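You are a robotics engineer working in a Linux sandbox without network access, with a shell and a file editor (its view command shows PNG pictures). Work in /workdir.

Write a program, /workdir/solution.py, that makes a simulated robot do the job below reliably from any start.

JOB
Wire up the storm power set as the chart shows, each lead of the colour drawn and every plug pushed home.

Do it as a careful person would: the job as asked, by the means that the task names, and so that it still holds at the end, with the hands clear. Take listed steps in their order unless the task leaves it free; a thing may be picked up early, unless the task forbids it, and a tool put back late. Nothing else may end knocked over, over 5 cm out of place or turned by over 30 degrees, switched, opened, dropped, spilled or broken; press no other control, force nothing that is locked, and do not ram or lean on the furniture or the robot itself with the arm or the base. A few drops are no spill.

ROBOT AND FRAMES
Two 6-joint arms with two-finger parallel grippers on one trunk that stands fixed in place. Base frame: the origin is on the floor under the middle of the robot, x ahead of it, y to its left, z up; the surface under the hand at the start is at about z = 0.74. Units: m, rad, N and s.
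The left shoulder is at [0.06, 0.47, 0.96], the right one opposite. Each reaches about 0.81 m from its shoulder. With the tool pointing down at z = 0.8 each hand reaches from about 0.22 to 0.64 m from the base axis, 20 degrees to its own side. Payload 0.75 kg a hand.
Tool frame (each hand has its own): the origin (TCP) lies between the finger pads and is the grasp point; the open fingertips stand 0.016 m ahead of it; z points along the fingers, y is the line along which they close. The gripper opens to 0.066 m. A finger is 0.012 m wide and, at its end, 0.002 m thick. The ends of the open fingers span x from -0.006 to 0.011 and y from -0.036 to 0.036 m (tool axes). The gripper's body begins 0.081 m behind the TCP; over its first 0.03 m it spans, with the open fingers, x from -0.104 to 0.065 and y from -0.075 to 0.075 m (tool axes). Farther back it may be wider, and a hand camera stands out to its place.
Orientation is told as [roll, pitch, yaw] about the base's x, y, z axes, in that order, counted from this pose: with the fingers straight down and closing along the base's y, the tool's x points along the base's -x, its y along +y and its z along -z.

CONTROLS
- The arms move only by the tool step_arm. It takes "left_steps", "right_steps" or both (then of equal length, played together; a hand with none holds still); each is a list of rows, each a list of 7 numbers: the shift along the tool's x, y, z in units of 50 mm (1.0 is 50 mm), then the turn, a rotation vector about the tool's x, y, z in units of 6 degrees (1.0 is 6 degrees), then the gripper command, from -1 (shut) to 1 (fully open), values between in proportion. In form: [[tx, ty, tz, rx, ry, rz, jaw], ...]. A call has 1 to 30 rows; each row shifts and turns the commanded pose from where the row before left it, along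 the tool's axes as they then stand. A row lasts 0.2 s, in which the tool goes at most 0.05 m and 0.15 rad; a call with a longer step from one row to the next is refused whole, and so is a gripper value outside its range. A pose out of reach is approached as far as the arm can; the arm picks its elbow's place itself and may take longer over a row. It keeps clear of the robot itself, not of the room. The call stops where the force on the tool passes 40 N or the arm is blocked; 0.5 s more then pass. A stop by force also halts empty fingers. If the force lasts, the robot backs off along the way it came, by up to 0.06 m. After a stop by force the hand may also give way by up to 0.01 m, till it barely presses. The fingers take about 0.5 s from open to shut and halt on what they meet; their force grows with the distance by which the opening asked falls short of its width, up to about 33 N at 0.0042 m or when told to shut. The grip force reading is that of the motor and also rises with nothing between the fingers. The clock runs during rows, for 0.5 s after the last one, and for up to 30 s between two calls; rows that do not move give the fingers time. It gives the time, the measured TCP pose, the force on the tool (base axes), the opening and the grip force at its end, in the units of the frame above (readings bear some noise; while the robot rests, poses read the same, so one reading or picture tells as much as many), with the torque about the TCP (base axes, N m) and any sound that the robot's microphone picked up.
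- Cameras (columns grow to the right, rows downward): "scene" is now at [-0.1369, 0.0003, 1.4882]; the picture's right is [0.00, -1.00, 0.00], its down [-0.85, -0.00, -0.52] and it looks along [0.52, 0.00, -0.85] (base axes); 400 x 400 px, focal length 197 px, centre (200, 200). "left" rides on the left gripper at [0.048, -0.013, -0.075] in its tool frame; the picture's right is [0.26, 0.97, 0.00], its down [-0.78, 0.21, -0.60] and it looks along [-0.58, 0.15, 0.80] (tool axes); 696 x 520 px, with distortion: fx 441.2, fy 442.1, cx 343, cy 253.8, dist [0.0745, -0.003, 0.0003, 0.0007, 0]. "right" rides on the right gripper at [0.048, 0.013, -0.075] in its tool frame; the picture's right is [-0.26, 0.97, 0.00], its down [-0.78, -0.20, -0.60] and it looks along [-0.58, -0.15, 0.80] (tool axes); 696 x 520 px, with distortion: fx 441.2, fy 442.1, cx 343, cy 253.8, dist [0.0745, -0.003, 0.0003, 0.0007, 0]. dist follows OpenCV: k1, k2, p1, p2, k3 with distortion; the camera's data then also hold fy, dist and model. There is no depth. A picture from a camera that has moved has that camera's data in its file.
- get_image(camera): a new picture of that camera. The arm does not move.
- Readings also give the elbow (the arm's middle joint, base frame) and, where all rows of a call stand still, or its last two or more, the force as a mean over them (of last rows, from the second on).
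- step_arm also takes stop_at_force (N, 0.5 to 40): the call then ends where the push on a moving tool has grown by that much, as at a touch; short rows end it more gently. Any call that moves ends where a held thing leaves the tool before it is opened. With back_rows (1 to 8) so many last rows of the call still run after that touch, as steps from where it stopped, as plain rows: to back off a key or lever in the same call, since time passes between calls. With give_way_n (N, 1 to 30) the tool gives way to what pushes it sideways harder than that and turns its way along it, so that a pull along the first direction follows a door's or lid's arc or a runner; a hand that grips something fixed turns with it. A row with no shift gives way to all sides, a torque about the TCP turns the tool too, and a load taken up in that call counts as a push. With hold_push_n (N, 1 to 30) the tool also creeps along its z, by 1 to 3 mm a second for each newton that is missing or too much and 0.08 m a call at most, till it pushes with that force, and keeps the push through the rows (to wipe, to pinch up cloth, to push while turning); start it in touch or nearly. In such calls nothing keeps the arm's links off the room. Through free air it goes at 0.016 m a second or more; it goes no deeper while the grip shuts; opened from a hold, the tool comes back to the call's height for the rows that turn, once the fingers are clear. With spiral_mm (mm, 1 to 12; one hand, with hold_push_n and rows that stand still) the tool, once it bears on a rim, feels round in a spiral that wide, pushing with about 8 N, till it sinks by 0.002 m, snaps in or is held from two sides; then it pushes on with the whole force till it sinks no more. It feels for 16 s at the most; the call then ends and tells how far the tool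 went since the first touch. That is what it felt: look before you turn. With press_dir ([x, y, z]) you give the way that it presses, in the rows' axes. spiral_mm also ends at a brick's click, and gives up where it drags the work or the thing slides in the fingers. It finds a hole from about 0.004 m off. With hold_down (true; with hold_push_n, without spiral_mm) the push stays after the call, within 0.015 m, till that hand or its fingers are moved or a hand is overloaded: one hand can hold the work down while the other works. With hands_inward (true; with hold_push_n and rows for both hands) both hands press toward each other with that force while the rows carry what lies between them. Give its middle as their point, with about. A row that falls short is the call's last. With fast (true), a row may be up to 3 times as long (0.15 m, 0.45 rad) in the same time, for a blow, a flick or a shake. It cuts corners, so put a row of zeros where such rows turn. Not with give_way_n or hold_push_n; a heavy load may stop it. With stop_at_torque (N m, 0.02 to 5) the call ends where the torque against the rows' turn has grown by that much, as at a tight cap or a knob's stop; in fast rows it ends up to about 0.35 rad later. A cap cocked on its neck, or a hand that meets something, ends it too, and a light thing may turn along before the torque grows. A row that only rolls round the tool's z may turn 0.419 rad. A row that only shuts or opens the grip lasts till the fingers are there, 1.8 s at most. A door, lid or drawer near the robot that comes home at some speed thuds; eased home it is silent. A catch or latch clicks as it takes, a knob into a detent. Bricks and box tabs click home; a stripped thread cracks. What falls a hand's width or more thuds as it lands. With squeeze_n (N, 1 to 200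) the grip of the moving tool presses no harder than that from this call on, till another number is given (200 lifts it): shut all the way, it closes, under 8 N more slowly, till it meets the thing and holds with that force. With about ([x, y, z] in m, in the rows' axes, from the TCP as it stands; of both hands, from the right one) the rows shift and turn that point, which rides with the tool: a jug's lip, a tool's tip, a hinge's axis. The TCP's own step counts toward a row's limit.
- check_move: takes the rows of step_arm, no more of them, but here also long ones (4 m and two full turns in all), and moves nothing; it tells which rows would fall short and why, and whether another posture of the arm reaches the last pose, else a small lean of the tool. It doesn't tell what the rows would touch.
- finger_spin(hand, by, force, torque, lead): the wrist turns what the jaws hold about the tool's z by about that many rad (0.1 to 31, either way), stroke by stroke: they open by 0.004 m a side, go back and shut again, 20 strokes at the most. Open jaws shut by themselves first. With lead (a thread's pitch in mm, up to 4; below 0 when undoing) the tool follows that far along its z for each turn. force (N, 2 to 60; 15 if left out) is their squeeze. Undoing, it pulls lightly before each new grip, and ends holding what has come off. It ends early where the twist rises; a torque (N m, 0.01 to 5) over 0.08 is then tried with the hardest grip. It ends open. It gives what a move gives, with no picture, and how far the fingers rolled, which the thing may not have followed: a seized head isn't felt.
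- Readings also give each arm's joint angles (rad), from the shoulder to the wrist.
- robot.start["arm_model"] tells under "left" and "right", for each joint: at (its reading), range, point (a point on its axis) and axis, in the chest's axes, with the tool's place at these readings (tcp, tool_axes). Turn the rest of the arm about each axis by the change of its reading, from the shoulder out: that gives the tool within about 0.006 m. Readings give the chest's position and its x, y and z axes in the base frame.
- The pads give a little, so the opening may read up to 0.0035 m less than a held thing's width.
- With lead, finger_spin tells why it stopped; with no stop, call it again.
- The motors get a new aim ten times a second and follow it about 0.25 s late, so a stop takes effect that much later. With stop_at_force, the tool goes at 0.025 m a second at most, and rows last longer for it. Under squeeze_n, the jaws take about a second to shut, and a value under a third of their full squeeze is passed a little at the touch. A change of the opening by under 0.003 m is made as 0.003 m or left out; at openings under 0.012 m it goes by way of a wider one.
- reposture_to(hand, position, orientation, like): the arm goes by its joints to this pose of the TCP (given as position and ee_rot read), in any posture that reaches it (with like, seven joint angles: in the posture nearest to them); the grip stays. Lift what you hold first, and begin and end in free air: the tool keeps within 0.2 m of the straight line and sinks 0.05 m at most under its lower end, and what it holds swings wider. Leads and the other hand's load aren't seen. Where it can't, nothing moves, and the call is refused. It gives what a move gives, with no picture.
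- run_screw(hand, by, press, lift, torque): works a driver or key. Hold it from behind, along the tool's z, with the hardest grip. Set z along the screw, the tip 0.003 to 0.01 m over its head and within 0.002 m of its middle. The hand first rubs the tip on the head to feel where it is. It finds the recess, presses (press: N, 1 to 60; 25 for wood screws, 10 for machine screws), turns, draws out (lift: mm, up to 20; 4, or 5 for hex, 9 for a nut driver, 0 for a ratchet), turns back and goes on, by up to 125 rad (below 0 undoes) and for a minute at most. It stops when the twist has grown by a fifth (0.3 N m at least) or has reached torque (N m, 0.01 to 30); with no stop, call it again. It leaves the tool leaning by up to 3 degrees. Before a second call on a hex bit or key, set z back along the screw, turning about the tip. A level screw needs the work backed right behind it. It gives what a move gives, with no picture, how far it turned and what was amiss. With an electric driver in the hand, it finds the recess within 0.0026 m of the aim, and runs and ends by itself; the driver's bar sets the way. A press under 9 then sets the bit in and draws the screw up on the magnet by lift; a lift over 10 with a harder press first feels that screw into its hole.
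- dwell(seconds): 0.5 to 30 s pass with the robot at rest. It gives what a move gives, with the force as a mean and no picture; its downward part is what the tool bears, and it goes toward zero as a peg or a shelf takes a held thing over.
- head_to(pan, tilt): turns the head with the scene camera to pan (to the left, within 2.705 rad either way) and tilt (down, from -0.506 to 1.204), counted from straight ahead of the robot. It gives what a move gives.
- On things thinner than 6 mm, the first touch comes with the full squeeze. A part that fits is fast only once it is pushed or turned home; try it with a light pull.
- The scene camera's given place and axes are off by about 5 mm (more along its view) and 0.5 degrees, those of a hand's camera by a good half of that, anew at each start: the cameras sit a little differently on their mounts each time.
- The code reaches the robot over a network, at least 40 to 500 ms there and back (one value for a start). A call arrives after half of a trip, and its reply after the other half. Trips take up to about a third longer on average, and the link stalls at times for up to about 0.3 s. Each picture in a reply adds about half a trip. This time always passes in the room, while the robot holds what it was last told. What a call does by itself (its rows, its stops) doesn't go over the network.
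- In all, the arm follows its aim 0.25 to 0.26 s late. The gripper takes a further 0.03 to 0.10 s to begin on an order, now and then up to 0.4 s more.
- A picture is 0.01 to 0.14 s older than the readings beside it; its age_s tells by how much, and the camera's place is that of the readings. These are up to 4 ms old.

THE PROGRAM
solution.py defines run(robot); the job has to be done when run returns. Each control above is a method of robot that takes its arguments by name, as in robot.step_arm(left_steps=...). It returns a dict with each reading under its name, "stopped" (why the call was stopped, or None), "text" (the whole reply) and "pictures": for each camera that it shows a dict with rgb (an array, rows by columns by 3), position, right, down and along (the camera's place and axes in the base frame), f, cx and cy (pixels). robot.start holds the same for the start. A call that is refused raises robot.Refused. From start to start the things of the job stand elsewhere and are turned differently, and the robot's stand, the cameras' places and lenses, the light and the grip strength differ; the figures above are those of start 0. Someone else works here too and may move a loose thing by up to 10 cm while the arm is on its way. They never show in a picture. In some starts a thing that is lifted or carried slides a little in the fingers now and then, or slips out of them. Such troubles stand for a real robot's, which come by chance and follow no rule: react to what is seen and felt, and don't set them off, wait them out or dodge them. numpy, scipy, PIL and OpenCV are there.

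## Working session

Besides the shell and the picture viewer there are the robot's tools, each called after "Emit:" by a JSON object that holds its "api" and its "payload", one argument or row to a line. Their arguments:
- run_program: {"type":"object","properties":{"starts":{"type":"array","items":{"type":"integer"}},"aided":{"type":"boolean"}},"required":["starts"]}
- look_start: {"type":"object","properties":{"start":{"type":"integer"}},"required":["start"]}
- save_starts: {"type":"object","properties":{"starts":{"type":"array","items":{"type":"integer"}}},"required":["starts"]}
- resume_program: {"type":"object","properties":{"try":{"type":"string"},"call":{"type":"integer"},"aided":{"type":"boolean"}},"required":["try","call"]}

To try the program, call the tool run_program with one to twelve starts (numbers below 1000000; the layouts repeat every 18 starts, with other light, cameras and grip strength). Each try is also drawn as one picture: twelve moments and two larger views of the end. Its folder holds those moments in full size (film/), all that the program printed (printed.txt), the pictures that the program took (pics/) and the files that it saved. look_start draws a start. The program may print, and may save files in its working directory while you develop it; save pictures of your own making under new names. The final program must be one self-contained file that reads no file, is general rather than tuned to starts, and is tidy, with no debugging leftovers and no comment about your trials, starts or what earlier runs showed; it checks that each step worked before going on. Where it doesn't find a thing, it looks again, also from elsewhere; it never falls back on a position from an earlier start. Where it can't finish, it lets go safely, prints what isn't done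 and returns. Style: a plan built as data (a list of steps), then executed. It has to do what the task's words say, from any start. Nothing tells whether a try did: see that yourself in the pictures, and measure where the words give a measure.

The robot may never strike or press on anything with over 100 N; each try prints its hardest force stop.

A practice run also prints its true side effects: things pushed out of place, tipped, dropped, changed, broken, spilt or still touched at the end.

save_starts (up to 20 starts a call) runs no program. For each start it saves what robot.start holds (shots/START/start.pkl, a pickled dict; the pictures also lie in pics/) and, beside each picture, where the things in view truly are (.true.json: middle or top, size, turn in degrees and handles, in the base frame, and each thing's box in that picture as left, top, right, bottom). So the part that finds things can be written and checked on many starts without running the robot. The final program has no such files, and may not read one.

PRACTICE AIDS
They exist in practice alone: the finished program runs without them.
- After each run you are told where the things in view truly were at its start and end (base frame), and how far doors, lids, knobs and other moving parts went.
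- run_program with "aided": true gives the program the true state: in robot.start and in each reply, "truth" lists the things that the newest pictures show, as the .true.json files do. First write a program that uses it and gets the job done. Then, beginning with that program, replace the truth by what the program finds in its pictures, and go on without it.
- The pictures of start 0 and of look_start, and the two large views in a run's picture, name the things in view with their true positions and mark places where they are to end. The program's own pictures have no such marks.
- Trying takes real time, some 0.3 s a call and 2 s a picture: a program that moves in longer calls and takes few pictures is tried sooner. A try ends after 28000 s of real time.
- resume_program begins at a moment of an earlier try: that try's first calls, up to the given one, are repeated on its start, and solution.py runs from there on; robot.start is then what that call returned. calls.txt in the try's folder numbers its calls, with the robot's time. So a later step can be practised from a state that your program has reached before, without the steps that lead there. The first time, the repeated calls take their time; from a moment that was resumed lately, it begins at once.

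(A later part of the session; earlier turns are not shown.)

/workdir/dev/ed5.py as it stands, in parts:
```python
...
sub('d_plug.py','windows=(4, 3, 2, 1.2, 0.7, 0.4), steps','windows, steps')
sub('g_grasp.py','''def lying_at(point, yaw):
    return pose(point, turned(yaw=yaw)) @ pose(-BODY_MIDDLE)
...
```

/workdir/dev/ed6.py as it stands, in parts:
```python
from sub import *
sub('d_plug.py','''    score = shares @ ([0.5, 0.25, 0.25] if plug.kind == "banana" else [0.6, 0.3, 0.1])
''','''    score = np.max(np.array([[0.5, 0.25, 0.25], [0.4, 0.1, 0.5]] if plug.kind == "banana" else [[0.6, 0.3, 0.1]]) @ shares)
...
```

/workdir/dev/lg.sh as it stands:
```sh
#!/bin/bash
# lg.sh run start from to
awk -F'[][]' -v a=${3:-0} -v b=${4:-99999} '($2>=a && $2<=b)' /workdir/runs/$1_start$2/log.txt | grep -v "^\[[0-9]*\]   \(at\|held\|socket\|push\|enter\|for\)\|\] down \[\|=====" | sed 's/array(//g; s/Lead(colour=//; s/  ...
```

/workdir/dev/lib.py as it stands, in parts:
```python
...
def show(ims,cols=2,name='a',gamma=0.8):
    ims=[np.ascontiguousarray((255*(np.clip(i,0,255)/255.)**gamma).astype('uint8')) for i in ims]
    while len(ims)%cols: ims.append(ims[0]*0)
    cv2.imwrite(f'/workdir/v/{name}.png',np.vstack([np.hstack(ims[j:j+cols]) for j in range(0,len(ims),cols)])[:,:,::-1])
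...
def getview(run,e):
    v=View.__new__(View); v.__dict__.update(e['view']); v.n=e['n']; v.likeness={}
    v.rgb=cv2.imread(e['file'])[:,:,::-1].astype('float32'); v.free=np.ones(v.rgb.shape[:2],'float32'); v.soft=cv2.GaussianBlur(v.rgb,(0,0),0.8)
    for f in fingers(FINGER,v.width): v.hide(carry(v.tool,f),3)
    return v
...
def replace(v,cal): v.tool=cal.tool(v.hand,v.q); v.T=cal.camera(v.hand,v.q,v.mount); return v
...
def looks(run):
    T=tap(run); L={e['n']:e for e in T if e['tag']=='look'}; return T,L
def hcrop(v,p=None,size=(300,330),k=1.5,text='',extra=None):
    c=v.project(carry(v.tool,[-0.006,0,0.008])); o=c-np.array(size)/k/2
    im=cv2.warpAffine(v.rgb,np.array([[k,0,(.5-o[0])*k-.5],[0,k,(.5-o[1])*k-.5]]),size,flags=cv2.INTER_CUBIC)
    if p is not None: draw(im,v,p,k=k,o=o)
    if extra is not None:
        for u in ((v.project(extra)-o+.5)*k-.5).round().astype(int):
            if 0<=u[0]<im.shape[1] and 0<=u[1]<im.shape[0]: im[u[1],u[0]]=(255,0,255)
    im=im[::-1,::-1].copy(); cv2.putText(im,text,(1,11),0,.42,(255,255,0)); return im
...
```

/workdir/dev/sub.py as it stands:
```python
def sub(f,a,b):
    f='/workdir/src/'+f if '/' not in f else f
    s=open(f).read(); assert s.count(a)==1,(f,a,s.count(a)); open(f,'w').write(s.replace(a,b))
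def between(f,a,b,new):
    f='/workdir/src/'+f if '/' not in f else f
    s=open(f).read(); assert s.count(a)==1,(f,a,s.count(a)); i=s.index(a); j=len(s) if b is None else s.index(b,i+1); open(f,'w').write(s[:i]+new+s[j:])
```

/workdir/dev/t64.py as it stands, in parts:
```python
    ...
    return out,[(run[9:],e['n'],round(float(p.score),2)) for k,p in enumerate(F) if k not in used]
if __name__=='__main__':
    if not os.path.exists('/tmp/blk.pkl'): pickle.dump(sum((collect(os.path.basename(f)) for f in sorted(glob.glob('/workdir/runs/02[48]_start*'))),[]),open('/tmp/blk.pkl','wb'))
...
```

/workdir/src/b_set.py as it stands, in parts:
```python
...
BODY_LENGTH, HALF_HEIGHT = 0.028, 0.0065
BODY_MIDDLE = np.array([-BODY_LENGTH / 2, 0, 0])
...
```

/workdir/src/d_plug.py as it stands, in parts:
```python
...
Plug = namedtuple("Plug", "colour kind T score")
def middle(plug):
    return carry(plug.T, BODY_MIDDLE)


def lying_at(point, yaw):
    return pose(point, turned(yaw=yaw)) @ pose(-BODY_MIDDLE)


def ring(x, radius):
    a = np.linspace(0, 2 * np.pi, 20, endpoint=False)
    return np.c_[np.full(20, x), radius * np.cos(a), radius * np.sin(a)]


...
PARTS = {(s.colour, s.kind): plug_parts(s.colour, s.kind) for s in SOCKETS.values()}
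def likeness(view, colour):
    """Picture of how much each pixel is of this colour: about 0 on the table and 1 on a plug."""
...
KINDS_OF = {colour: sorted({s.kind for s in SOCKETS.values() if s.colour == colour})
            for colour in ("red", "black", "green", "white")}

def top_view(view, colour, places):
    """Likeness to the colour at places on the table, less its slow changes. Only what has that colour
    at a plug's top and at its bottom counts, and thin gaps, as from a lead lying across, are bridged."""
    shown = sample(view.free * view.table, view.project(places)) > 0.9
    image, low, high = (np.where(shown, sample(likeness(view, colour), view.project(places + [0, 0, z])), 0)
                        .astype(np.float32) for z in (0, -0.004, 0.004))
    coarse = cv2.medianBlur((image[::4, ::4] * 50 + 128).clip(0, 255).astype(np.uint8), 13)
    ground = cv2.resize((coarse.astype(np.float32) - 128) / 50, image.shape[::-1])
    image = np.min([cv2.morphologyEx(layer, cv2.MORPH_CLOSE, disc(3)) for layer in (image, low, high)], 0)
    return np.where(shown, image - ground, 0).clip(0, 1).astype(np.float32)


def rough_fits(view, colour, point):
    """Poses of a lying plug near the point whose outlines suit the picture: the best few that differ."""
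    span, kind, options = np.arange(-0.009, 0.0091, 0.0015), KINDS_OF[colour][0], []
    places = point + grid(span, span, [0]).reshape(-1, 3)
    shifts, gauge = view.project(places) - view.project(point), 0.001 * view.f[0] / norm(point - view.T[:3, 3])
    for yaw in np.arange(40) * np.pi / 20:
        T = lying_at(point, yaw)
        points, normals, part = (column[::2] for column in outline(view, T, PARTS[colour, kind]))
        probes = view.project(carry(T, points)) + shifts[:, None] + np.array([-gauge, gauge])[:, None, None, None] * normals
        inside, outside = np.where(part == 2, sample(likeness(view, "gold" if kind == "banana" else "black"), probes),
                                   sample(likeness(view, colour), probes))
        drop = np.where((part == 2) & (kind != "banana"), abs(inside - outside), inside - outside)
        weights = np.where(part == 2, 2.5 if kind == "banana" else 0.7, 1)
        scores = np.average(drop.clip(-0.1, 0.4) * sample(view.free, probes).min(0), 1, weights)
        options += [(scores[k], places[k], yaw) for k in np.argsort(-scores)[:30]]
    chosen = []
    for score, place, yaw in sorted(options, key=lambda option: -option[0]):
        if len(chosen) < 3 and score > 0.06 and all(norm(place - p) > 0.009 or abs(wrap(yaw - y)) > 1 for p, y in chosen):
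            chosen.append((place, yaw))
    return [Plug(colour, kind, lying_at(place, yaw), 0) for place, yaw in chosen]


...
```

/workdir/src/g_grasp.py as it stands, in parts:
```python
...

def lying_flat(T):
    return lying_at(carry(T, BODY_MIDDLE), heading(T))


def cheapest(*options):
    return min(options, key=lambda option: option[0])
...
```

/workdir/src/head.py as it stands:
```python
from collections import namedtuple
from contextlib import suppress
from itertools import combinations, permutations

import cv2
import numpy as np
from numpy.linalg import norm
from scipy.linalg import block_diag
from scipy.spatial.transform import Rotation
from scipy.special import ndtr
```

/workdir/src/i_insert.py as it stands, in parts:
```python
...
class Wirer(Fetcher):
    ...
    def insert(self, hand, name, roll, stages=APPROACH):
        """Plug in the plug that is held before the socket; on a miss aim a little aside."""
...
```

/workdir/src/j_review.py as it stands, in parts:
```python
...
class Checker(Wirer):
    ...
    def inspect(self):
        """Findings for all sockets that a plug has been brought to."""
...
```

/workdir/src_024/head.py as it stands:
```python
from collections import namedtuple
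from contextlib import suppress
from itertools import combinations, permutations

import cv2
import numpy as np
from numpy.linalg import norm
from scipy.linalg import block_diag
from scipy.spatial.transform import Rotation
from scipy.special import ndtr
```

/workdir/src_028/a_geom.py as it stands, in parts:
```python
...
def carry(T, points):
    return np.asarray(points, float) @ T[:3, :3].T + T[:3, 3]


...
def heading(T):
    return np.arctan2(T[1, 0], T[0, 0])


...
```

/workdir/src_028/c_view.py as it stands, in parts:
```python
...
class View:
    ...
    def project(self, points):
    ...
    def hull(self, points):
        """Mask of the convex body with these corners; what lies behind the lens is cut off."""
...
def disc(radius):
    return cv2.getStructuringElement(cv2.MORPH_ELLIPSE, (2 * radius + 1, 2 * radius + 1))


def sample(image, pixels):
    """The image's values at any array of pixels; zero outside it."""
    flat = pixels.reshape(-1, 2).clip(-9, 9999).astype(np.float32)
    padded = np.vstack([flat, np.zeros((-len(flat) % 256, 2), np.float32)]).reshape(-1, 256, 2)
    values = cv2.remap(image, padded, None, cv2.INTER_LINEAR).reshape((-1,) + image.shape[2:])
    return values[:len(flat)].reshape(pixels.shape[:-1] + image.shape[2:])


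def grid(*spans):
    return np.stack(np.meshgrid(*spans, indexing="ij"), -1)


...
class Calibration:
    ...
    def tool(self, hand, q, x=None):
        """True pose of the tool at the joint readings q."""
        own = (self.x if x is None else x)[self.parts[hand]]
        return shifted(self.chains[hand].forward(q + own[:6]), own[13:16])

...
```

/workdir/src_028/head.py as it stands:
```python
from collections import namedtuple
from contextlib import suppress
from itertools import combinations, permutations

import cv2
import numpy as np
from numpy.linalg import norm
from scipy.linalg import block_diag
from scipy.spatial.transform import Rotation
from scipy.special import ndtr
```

```bash
cd /workdir; cp -r src src_029; cat > dev/t70.py <<'EOF'
# clutter maps: t70.py run:n,n ...
from lib import *
AROUND = 0.001 * grid(np.arange(-60, 80), np.arange(-40, 41), [2])[:, :, 0]
def slow(image):
    coarse = cv2.medianBlur((image[::4, ::4] * 50 + 128).clip(0, 255).astype(np.uint8), 13)
    return cv2.resize((coarse.astype(np.float32) - 128) / 50, image.shape[::-1])
def clutter(view, plug):
    pixels = view.project(carry(lying_flat(plug.T), AROUND + BODY_MIDDLE))
    shown = sample(view.free, pixels) > 0.9
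    parts = [sample(cv2.dilate(view.hull(carry(plug.T, part)), disc(2)).astype(np.float32), pixels) > 0.3 for part in PARTS[plug[:2]]]
    own = np.any(parts, 0)
    found = np.zeros(own.shape, bool)
    for colour, level in (("red", 0.45), ("green", 0.45), ("white", 0.5), ("black", 0.7)):
        image = np.where(shown, sample(likeness(view, colour), pixels), 0).astype(np.float32)
        mask = image - slow(np.where(own, 0, image)) > level
        mask &= ~(own if colour == plug.colour else parts[2])
        found |= cv2.morphologyEx(mask.astype(np.uint8), cv2.MORPH_OPEN, disc(1)) > 0
    return np.where(shown, found, 0.3), own, pixels
def cases(args):
    for a in args:
        run,ns=a.split(':'); run=run.replace('s','_start'); T,L=looks(run)
        F=[e for e in T if e['tag']=='found' and 'wanted' in e and e['plugs']]
        for e in (F if ns=='all' else [[e for e in F if e['n']<=n][-1] for n in map(int,ns.split(','))]):
            v=getview(run,L[e['n']]); w=Plug(*e['wanted'])
            p=min([Plug(*p) for p in e['plugs']],key=lambda p:norm(middle(p)-middle(w)))
            if norm(middle(p)-middle(w))<0.015: yield run,e,v,p
if __name__=='__main__':
    ims=[]
    for run,e,v,p in cases(sys.argv[1:]):
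        m,own,px=clutter(v,p); im=sample(v.rgb,px); a=im*0.5; a[own]+=40; a[m>0.9]=(255,0,255); a[(m>0.1)&(m<0.9)]=(0,0,120)
        k=float(os.environ.get('K',1.5)); im=cv2.resize(np.hstack([a,im])[::-1,::-1],None,fx=k,fy=k,interpolation=cv2.INTER_NEAREST).copy(); cv2.putText(im,'%s %d'%(run[9:],e['n']),(1,11),0,.4,(255,255,0)); ims.append(im)
    show(ims[:int(os.environ.get('N',64))],int(os.environ.get('C',6)))
EOF
rm -f v/a.png; K=2 C=4 python3 dev/t70.py 029s108:187,556 029s109:107,234 029s112:374,552 029s116:298,211,506,520,551 029s117:101 029s118:293,549 029s119:99 029s114:106
```

```text
(no output)
```

View /workdir/v/a.png

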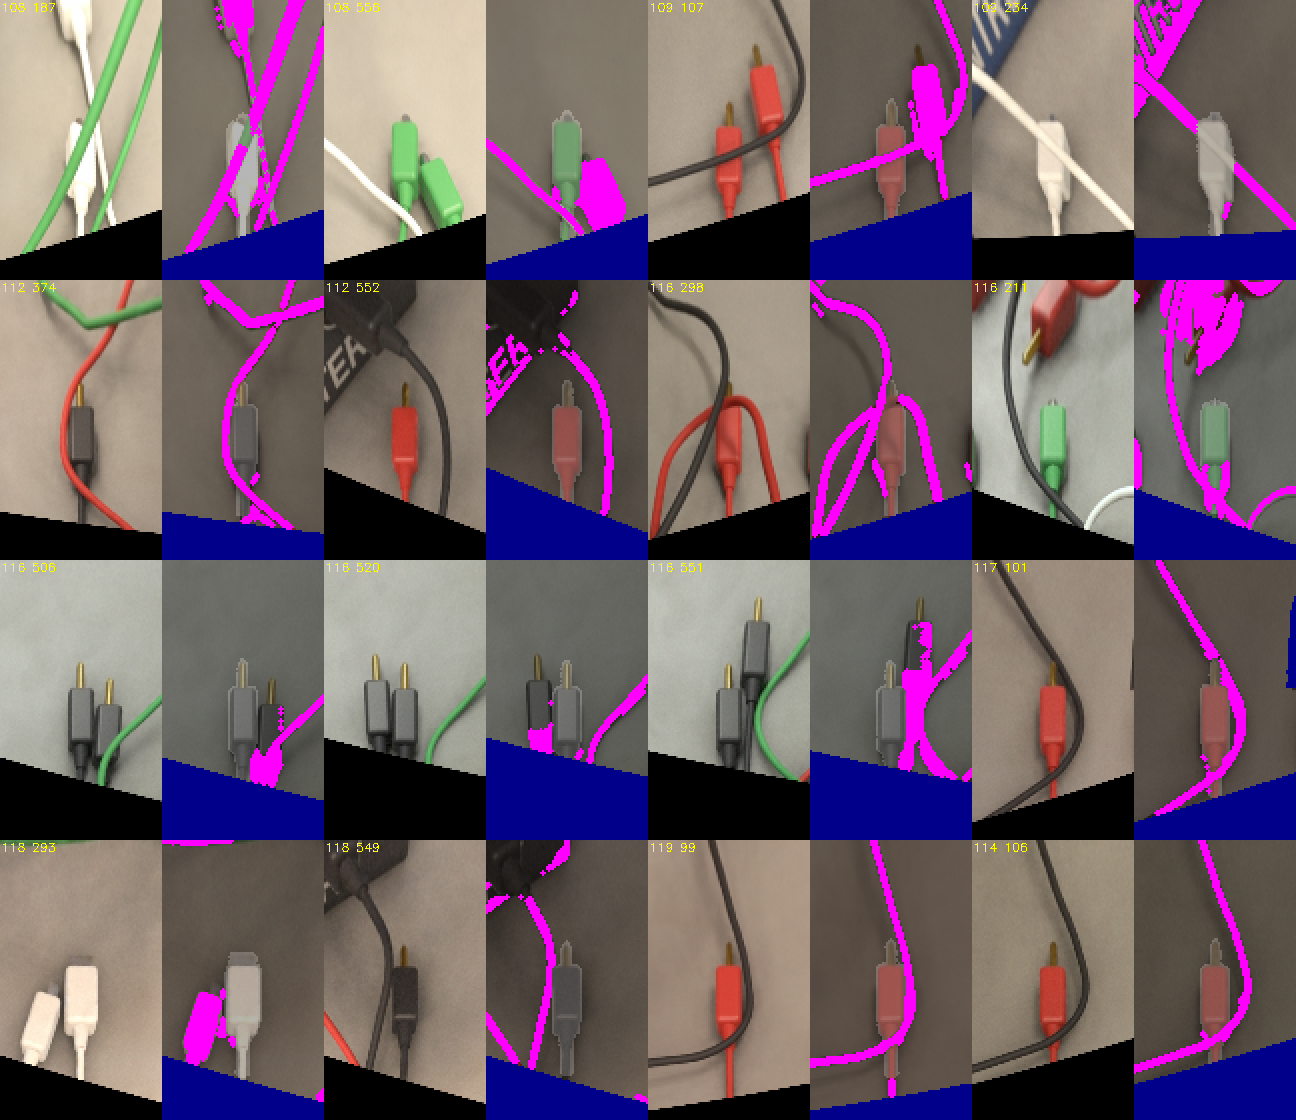

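```bash
cd /workdir; cat > dev/t71.py <<'EOF'
from lib import *
import re
for d in sorted(glob.glob(f'/workdir/runs/{sys.argv[1]}_start*')):
    r=os.path.basename(d); T,L=looks(r); out={'left':[], 'right':[]}; op=[]
    for e in T:
        if e['tag']=='held' and e['held'][3]>0.68: out[L[e['n']]['view']['hand']].append(e['held'][2][1,3]*1e3)
        if e['tag']=='call' and e['m']=='step_arm':
            for h in('left','right'):
                if h+'_steps' in e['k']:
                    j=(e['k'][h+'_steps'][-1][6]+1)/2*66
                    if 14<j<40: op.append(e['reply'][h+'_grip_width']*1e3-j)
    D=np.array([[float(x) for x in re.findall(r'\[([-\d\. e+]+)\]',l)[1].split()][:3] for l in open(d+'/log.txt') if '] down' in l])
    print(r[9:],{h:'%.1f+-%.1f'%(np.median(v),np.std(v)) for h,v in out.items()},'opening err',np.percentile(op,[5,50,95]),'down',D.mean(0),D.std(0))
EOF
python3 dev/t71.py 029
```

```text
108 {'left': '0.3+-0.9', 'right': '1.4+-0.6'} opening err [-0.32  0.    0.02] down [ 1.   -0.39  2.61] [2.07 1.31 3.51]
109 {'left': '-1.3+-0.6', 'right': '0.7+-0.4'} opening err [-0.4 -0.1  0.1] down [0.47 0.24 0.68] [0.75 0.71 1.2 ]
110 {'left': '-0.9+-0.5', 'right': '1.0+-0.5'} opening err [-0.2  0.   0. ] down [0.34 0.05 0.52] [0.41 0.48 0.7 ]
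111 {'left': '-0.2+-0.3', 'right': '-0.2+-0.6'} opening err [-0.3  0.   0. ] down [ 0.25 -0.04  0.82] [0.97 1.09 1.19]
112 {'left': '-0.9+-0.4', 'right': '0.3+-0.5'} opening err [-0.4  -0.2   0.11] down [0.63 0.21 1.1 ] [0.64 0.51 1.55]
113 {'left': '-1.1+-0.5', 'right': '1.1+-0.4'} opening err [-0.2   0.    0.17] down [ 0.55 -0.09  1.27] [0.75 1.08 1.14]
114 {'left': '-1.5+-0.3', 'right': '1.5+-0.3'} opening err [-0.3 -0.1  0.1] down [0.12 0.09 0.22] [0.44 0.5  0.58]
115 {'left': '-0.1+-0.6', 'right': '0.2+-0.3'} opening err [-0.2 -0.1  0.1] down [0.59 0.31 1.14] [0.93 0.57 1.22]
116 {'left': '-0.5+-0.4', 'right': '0.6+-0.3'} opening err [-0.55 -0.2   0.2 ] down [1.32 0.14 3.09] [2.55 0.99 4.17]
117 {'left': '-0.6+-0.5', 'right': '1.9+-0.4'} opening err [-0.5 -0.1  0.3] down [ 0.23 -0.09  1.21] [1.19 1.04 1.51]
118 {'left': '-0.9+-0.4', 'right': '1.5+-0.5'} opening err [-0.6 -0.2  0.3] down [0.33 0.38 2.29] [0.85 1.21 2.89]
119 {'left': '-1.3+-0.3', 'right': '0.8+-0.4'} opening err [-0.2 -0.2  0.2] down [ 0.05 -0.22  0.05] [1.18 0.77 0.66]
```

```bash
cd /workdir; cat > dev/t72.py <<'EOF'
# share of the held plug's top that has its colour
from lib import *
def own_share(view, plug):
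    top = carry(plug.T, grid(np.linspace(-0.026, -0.003, 12), [-0.003, 0, 0.003], [HALF_HEIGHT]))
    r, g, b = np.moveaxis(sample(view.soft, view.project(top)) / view.grey + 0.05, -1, 0)
    most, least = np.max([r, g, b], 0), np.min([r, g, b], 0)
    return np.mean({"red": r > 1.6 * g, "green": g > 1.25 * np.maximum(r, b), "black": (least > 0.6 * most) & (most < 0.9),
                    "white": (least > 0.7 * most) & (most > 0.4)}[plug.colour])
if __name__=='__main__':
  R=[]
  for d in sorted(glob.glob(f'/workdir/runs/{sys.argv[1]}_start*')):
    r=os.path.basename(d); T,L=looks(r)
    for e in T:
        if e['tag']=='held':
            v=getview(r,L[e['n']]); p=Plug(*e['held']); p=p._replace(T=v.tool@p.T); s=own_share(v,p)
            R.append((r[9:],e['n'],p.colour,p.score,s,hcrop(v,p,size=(170,220),k=0.8,text='%s %d %.2f %.2f'%(r[9:],e['n'],p.score,s)) if s<0.93 or p.score<0.6 else None))
  for c in KINDS_OF: print(c,np.percentile([x[4] for x in R if x[2]==c],[2,5,10,20,30,50]),np.percentile([x[3] for x in R if x[2]==c],[2,5,10,20,30,50]))
  B=[]; last=None
  for x in R:
      if x[5] is not None:
          if not(last and last[0]==x[0] and x[1]-last[1]<20 and abs(x[4]-last[4])<0.08): B.append(x)
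          last=x
  print(len(B)); show([x[5] for x in B[:70]],10)
EOF
rm -f v/a.png; python3 dev/t72.py 029
```

```text
red [0.08 0.25 0.58 1.   1.   1.  ] [0.39 0.43 0.64 0.7  0.74 0.78]
black [0.75 0.88 1.   1.   1.   1.  ] [0.47 0.64 0.7  0.73 0.75 0.78]
green [0.1  0.28 0.81 0.92 0.95 1.  ] [0.68 0.69 0.72 0.74 0.75 0.78]
white [0.12 0.37 0.59 0.97 1.   1.  ] [0.59 0.61 0.64 0.68 0.7  0.75]
67
```

View /workdir/v/a.png

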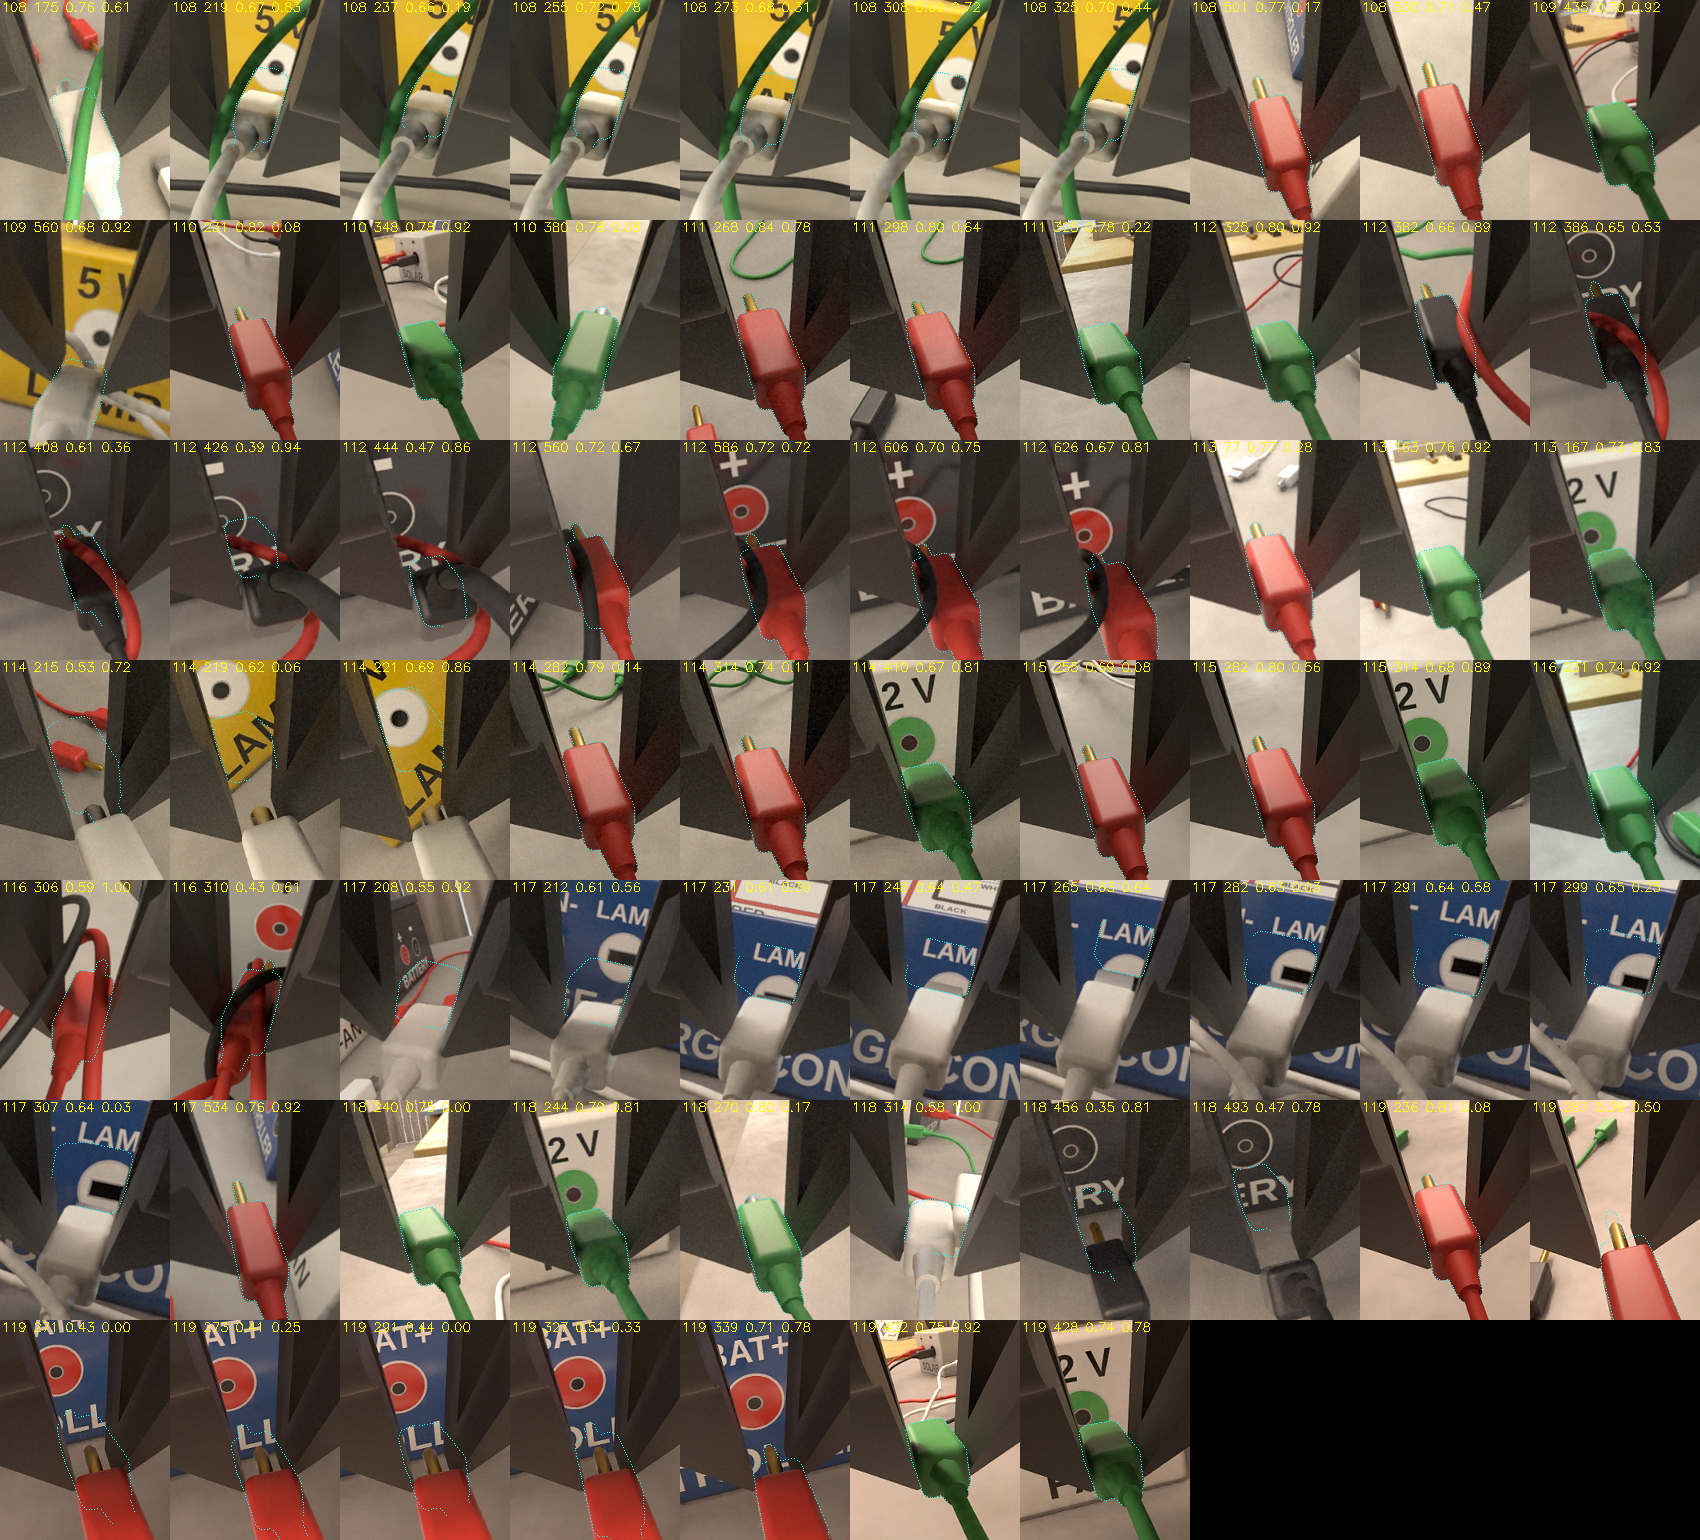

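```bash
cd /workdir; dev/lg.sh 029 118 108 150 | cut -c1-150; dev/lg.sh 029 115 172 196 | cut -c1-150; python3 - <<'EOF'
import re,glob,numpy as np
np.set_printoptions(precision=1,suppress=True,linewidth=200)
D={}
for f in sorted(glob.glob('/workdir/runs/029_start*/log.txt')):
    for l in open(f):
        m=re.match(r'\[(\d+)\]\s+at (\S+) \[(.*?)\] \[(.*?)\]',l)
        if m:
            t=np.array(m[3].split(),float); F=np.array(m[4].split(),float); D.setdefault(float(m[2]),[]).append((np.hypot(*t[1:]),t[0]-float(m[2]),abs(F[1]),f[23:26],m[1]))
for k,v in D.items():
    a=np.array([x[:3] for x in v]); print(k,len(v),np.percentile(a[:,0],[50,90,97,99]),np.percentile(a[:,1],[1,50,99]),np.percentile(a[:,2],[50,90,97,99]),[(x[3],x[4],round(x[0])) for x in sorted(v)[::-1][:6]])
EOF
```

```text
[130] MISSED solar +
[147] in solar +
[147] choose [('0.97 0.0', 'banana', [-237., 258.]), 'SUN+')]
[149] near left [0.35 0. 0. ] banana 0.92 moved 4 turn 0.02 [-240.87 259.86 -32.97] -111.0
[150] lower [-0.54 0.69 0.89]
[183] MISSED LAMP
-42.0 147 [1.4 2.5 3.3 6.9] [-2.9 -0.2  2.1] [ 3.3  6.7  7.8 10.9] [('117', '112', 31), ('112', '384', 9), ('110', '165', 4), ('116', '308', 4), ('119', '485', 3), ('116', '484', 3)]
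-29.0 148 [1.5 3.1 4.2 6.5] [-5.2  0.9  6.1] [ 4.   7.6  8.9 10.6] [('117', '114', 28), ('109', '519', 7), ('114', '219', 6), ('108', '90', 5), ('112', '386', 4), ('112', '665', 4)]
-17.0 216 [ 1.2  5.2 11.  13.1] [-10.6  -0.2   4.8] [ 3.8  8.5  9.7 12.3] [('117', '116', 29), ('117', '127', 22), ('112', '444', 13), ('117', '214', 12), ('114', '221', 12), ('112', '408', 11)]
-10.0 213 [1.  2.4 3.6 7.4] [-2.3 -0.1  2.3] [ 3.5  8.2 10.  12.5] [('117', '117', 28), ('117', '128', 21), ('117', '266', 8), ('117', '283', 6), ('112', '409', 5), ('117', '249', 4)]
-4.0 213 [1.  2.1 3.3 6.6] [-3.3 -0.1  1.4] [ 3.9  8.7 10.3 12.1] [('117', '118', 24), ('117', '129', 22), ('117', '267', 7), ('117', '284', 6), ('112', '410', 4), ('112', '428', 4)]
```

```bash
cd /workdir; for a in "118 115 147" "115 176 196" "118 419 437" "110 50 66"; do set -- $a; awk -F'[][]' -v a=$2 -v b=$3 '$2>=a && $2<=b' runs/029_start$1/log.txt | grep -E "push|enter|held|MISS| in " | tr -s ' ' | cut -c1-120; echo; done
```

```text
[115] enter [-4.23 -0.86 0.32] [0. 0.]
[116] push 2 [1.42 0.63 0.71] [ 0.1 -0.1 0.18] [-5.42 1.91 1.34] False
[117] push 2 [ 3.4 0.24 -0.13] [ 0.19 -0.02 0.04] [-6.36 1.78 0.6 ] False
[118] push 2 [ 5.4 0.05 -0.3 ] [0.2 0.21 0.04] [-8.05 2.02 2.67] False
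[119] push 2 [ 6.35 0.17 -0.23] [ 0.1 0.23 -0.1 ] [-11.16 2.41 4.15] False
[120] push 5 [ 9.62 0.05 -0.23] [ 0.1 0.23 -0.1 ] [-7.73 0.86 0.85] False
[121] push 10 [11.55 -0.13 -0.24] [0.2 0.22 0.05] [-15.18 1.87 1.62] False
[122] push 17 [12.1 -0.23 -0.32] [0.21 0.33 0.06] [-18.85 0.58 1. ] False
[123] push 23 [13.02 -0.53 -0.04] [ 0.21 0.22 -0.05] [-23.05 -0.46 0.37] False
[124] push 28 [14.5 -0.32 0.6 ] [-0.01 -0.11 0.1 ] [-22.43 -1.49 -1.61] False
[125] push 32 [14.9 -0.27 0.59] [-0.08 -0.1 0.19] [-26.79 -0.6 -2.47] False
[126] push 36 [15.29 -0.07 0.99] [-0.07 -0.11 0.2 ] [-27.82 -0.87 -2.64] False
[127] push 40 [17.35 -0.12 1.69] [-0.19 -0.39 0.22] [-29.62 -1.69 -3.74] False
[128] push 45 [20.33 -0.32 3.01] [-0.3 -0.84 0.06] [-28.03 -2.94 -5.65] False
[129] push 50 [23.01 -0.31 4.71] [-0.5 -1.26 0.34] [-28.04 -3.72 -6.61] False
[130] MISSED solar +
[133] held 0.74 [-6.72 0.65 -5.76] [-0.06 3.15 -0.29] w 11.9
[135] enter [-4.18 0.24 0.38] [0. 0.]
[136] push 2 [ 0.57 -0.09 -0.09] [0.07 0.05 0.1 ] [-6.53 2.16 0.59] False
[137] push 2 [ 0.95 -0.19 -0.33] [ 0.07 0.25 -0.19] [-6.86 0.66 0.74] False
[138] push 5 [ 2.5 -0.08 -0.45] [ 0.07 0.13 -0.13] [-7.36 0.69 0.93] False
[139] push 5 [ 4.02 -0.32 -0.7 ] [ 0.07 0.08 -0.02] [-9.45 1.65 0.33] False
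[140] push 5 [ 7.67 -0.15 -0.61] [ 0.07 0.08 -0.01] [-8.83 1.73 -0.43] False
[141] push 5 [ 9.56 -0.29 -0.57] [0.18 0.37 0.15] [-13.49 2.58 2.84] False
[142] push 10 [11.47 0.07 -0.25] [0.28 0.37 0.19] [-18.1 2.49 4.75] False
[143] push 17 [12.96 0.06 0.08] [0.18 0.31 0.27] [-18.57 1. 0.63] False
[144] push 23 [15.52 0.03 0.85] [-0.04 -0.01 0.13] [-18.83 -0.64 0.3 ] True
[147] in solar +

[176] enter [-3.94 1.28 0.67] [0. 0.]
[177] push 2 [3.88 2.25 1.4 ] [ 0.13 -0.44 0.24] [-8.39 10.2 0.92] False
[178] push 10 [5.33 1.48 0.29] [ 0.13 -0.02 0.12] [-20.37 12.14 2.02] False
[179] push 17 [5.5 1.59 0.16] [0.39 0.27 0.17] [-25.18 9.74 2.13] False
[180] push 23 [5.54 1.7 0.1 ] [0.49 0.37 0.1 ] [-33.28 11.8 2.23] False
[181] push 28 [6.03 1.33 0.23] [0.38 0.31 0.17] [-28.99 3.99 3.7 ] False
[183] MISSED LAMP
[186] held 0.75 [-2.59 0.45 0.25] [0.29 2.8 1.15] w 15.0
[188] enter [-5.35 0.3 -3.18] [0. 0.]
[189] push 2 [ 2.97 2.88 -1.04] [ 0.11 0.03 -0.03] [-7.93 9.52 0.95] False
[190] push 2 [ 4.53 2.2 -2.68] [ 0.47 0.16 -0.14] [-10.03 10.82 0.76] False
[191] push 10 [ 6.27 0.57 -0.67] [ 0.26 0.05 -0.36] [-10.45 1.67 0.93] False
[192] push 17 [ 7.78 0.66 -0.72] [ 0.1 -0.07 -0.32] [-14.69 0.83 -0.31] False
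[193] push 23 [ 8.62 0.73 -0.87] [-0.01 -0.19 -0.31] [-17.95 -2.7 -0.79] False
[194] push 28 [ 9.34 0.9 -0.64] [ 0.1 -0.24 -0.21] [-26.94 5.79 -1.25] False
[195] push 32 [11.37 1.08 -0.53] [ 0.34 -0.65 -0.59] [-21.41 -0.12 -3.87] False
[196] push 36 [13.48 1.27 -0.41] [ 0.18 -1.29 -0.38] [-18.33 -11.05 3.19] True

[419] enter [-4.05 0.04 0.24] [0. 0.]
[420] push 2 [ 1.96 -0.32 0.98] [-0.03 -0.09 0.3 ] [-4.99 0.49 1.06] False
[421] push 2 [ 3.82 0.04 -0.37] [-0.01 0.15 0.13] [-6.76 -0.12 0.32] False
[422] push 2 [ 6.15 0.1 -0.46] [0.09 0.43 0.15] [-10.36 -0.68 2.62] False
[423] push 2 [ 9.57 0.31 -0.25] [0.09 0.32 0.15] [-8.51 -0.27 1.95] False
[424] push 10 [12.64 -0.17 -1.04] [-0.08 0.43 -0.12] [-17.89 -0.05 4.06] False
[425] push 17 [13.14 0.09 -1.03] [ 0.08 0.43 -0.26] [-20.98 -0.49 1.61] False
[426] push 23 [14.84 0.27 -0.73] [-0.03 0.03 -0.22] [-21.74 -0.4 -1.56] False
[427] push 28 [15.34 0.19 -0.64] [-0.2 0.03 -0.38] [-23.64 -0.42 -4.34] False
[428] push 32 [16.17 0.32 -0.34] [ 0.01 -0.09 -0.33] [-26.39 -0.6 -3.63] False
[429] push 36 [16.66 0.21 -0.14] [-0.09 -0.09 -0.41] [-29.11 -0.71 -4.09] False
[430] push 40 [17.51 0.21 0.19] [-0.1 -0.26 -0.41] [-29.73 -1.04 -4.24] False
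[431] push 45 [18.03 0.41 0.78] [-0.11 -0.37 -0.3 ] [-32.59 -1.04 -5.7 ] False
[432] push 50 [19.06 0.31 0.87] [-0.11 -0.49 -0.3 ] [-35.07 -0.55 -6.22] False
[433] MISSED battery -
[436] held 0.65 [-0.78 -0.6 -3.58] [-2.16 0.28 0.12] w 11.9

[50] held 0.77 [-1.55 -1.38 0.43] [ 1.48 -0.07 0.13] w 11.9
[54] held 0.78 [ 0.02 0.64 -0.47] [ 1.63 -0.19 0.01] w 11.9
[56] held 0.77 [-0.24 -0.04 -0.19] [1.88 0.63 0.12] w 11.9
[58] enter [-4.77 -0.9 -1.17] [0. 0.]
[59] push 2 [0.87 0.15 0.89] [ 0.19 0.13 -0.12] [-5.66 0.36 1.09] False
[60] push 2 [ 3.12 0.75 -0.13] [ 0.39 0.03 -0.17] [-4.44 -0.24 0.77] False
[61] push 2 [ 5.74 0.63 -0.32] [ 0.39 0.03 -0.05] [-9.82 0.83 2.35] False
[62] push 2 [ 8.86 0.3 -0.36] [ 0.36 -0.08 -0.06] [-8.96 0.32 1.95] False
[63] push 10 [11.8 0.38 -0.25] [ 0.09 0.43 -0.13] [-16.33 0.64 2.23] False
[64] push 17 [12.54 0.08 -0.28] [-0.01 0.32 -0.06] [-19.67 0.58 1.78] False
[65] push 23 [14.98 -0.07 0.02] [-0.06 -0.03 -0.03] [-14.54 -0.2 -3.91] False
[66] push 28 [16.84 0.29 0.81] [-0.13 -0.39 0.05] [-17.18 -0.64 -4.37] True
```

```bash
cd /workdir; python3 - <<'EOF'
import sys; sys.path.insert(0,'dev')
from sub import *
import inspect; print(inspect.getsource(sub), inspect.getsource(between))
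EOF
```

```text
def sub(f,a,b):
    f='/workdir/src/'+f if '/' not in f else f
    s=open(f).read(); assert s.count(a)==1,(f,a,s.count(a)); open(f,'w').write(s.replace(a,b))
 def between(f,a,b,new):
    f='/workdir/src/'+f if '/' not in f else f
    s=open(f).read(); assert s.count(a)==1,(f,a,s.count(a)); i=s.index(a); j=len(s) if b is None else s.index(b,i+1); open(f,'w').write(s[:i]+new+s[j:])
```

```bash
cd /workdir; python3 - <<'EOF'
import sys; sys.path.insert(0,'dev')
from sub import *
sub('d_plug.py','''def top_view(view, colour, places):''','''def ground(image):
    """The slow changes of a millimetre map."""
    coarse = cv2.medianBlur((image[::4, ::4] * 50 + 128).clip(0, 255).astype(np.uint8), 13)
    return cv2.resize((coarse.astype(np.float32) - 128) / 50, image.shape[::-1])


def top_view(view, colour, places):''')
between('d_plug.py','''    coarse = cv2.medianBlur((image[::4, ::4] * 50 + 128).clip(0, 255).astype(np.uint8), 13)
    ground = cv2''','def rough_fits','''    body = np.min([cv2.morphologyEx(layer, cv2.MORPH_CLOSE, disc(3)) for layer in (image, low, high)], 0)
    return np.where(shown, body - ground(image), 0).clip(0, 1).astype(np.float32)


''')
sub('d_plug.py','''def ring(x, radius):''','''def lying_flat(T):
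    return lying_at(carry(T, BODY_MIDDLE), heading(T))


def ring(x, radius):''')
sub('g_grasp.py','''def lying_flat(T):
    return lying_at(carry(T, BODY_MIDDLE), heading(T))


''','')
s=open('src/d_plug.py').read().rstrip('\n')+'''


AROUND = 0.001 * grid(np.arange(-60, 80), np.arange(-40, 41), [2])[:, :, 0]


def clutter(view, plug):
    """For the places AROUND a lying plug's middle: 1 where a lead or another plug shows, a little where unseen."""
    pixels = view.project(carry(lying_flat(plug.T), AROUND + BODY_MIDDLE))
    parts = [sample(cv2.dilate(view.hull(carry(plug.T, part)), disc(2)), pixels) > 0 for part in PARTS[plug[:2]]]
    shown, own, taken = sample(view.free, pixels) > 0.9, np.any(parts, 0), []
    for colour in KINDS_OF:
        image = np.where(shown, sample(likeness(view, colour), pixels), 0)
        there = (image - ground(np.where(own, 0, image)) > 0.55) & ~(own if colour == plug.colour else parts[2])
        taken.append(cv2.morphologyEx(there.astype(np.uint8), cv2.MORPH_OPEN, disc(1)))
    return np.where(shown, np.max(taken, 0), 0.1)


def bare_share(view, plug):
    """Share of the plug's top that shows its colour, in light or shade."""
    top = carry(plug.T, grid(np.linspace(-0.026, -0.003, 12), [-0.003, 0, 0.003], [HALF_HEIGHT]))
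    r, g, b = np.moveaxis(sample(view.soft, view.project(top)) / view.grey + 0.05, -1, 0)
    most, least = np.max([r, g, b], 0), np.min([r, g, b], 0)
    return np.mean({"red": (r > 1.15 * g) & (b > 0.7 * g), "green": g > 1.04 * np.maximum(r, b),
                    "black": (least > 0.6 * most) & (most < 1), "white": (least > 0.7 * most) & (most > 0.4)}[plug.colour])
'''
open('src/d_plug.py','w').write(s+'\n\n')
EOF
sed -i 's/^def own_share/def own_share_old/; s/s=own_share(v,p)/s=bare_share(v,p)/' dev/t72.py
rm -f v/a.png; python3 dev/t72.py 029
```

```text
red [0.31 0.72 0.78 1.   1.   1.  ] [0.39 0.43 0.64 0.7  0.74 0.78]
black [0.78 0.91 1.   1.   1.   1.  ] [0.47 0.64 0.7  0.73 0.75 0.78]
green [1. 1. 1. 1. 1. 1.] [0.68 0.69 0.72 0.74 0.75 0.78]
white [0.12 0.37 0.59 0.97 1.   1.  ] [0.59 0.61 0.64 0.68 0.7  0.75]
42
```

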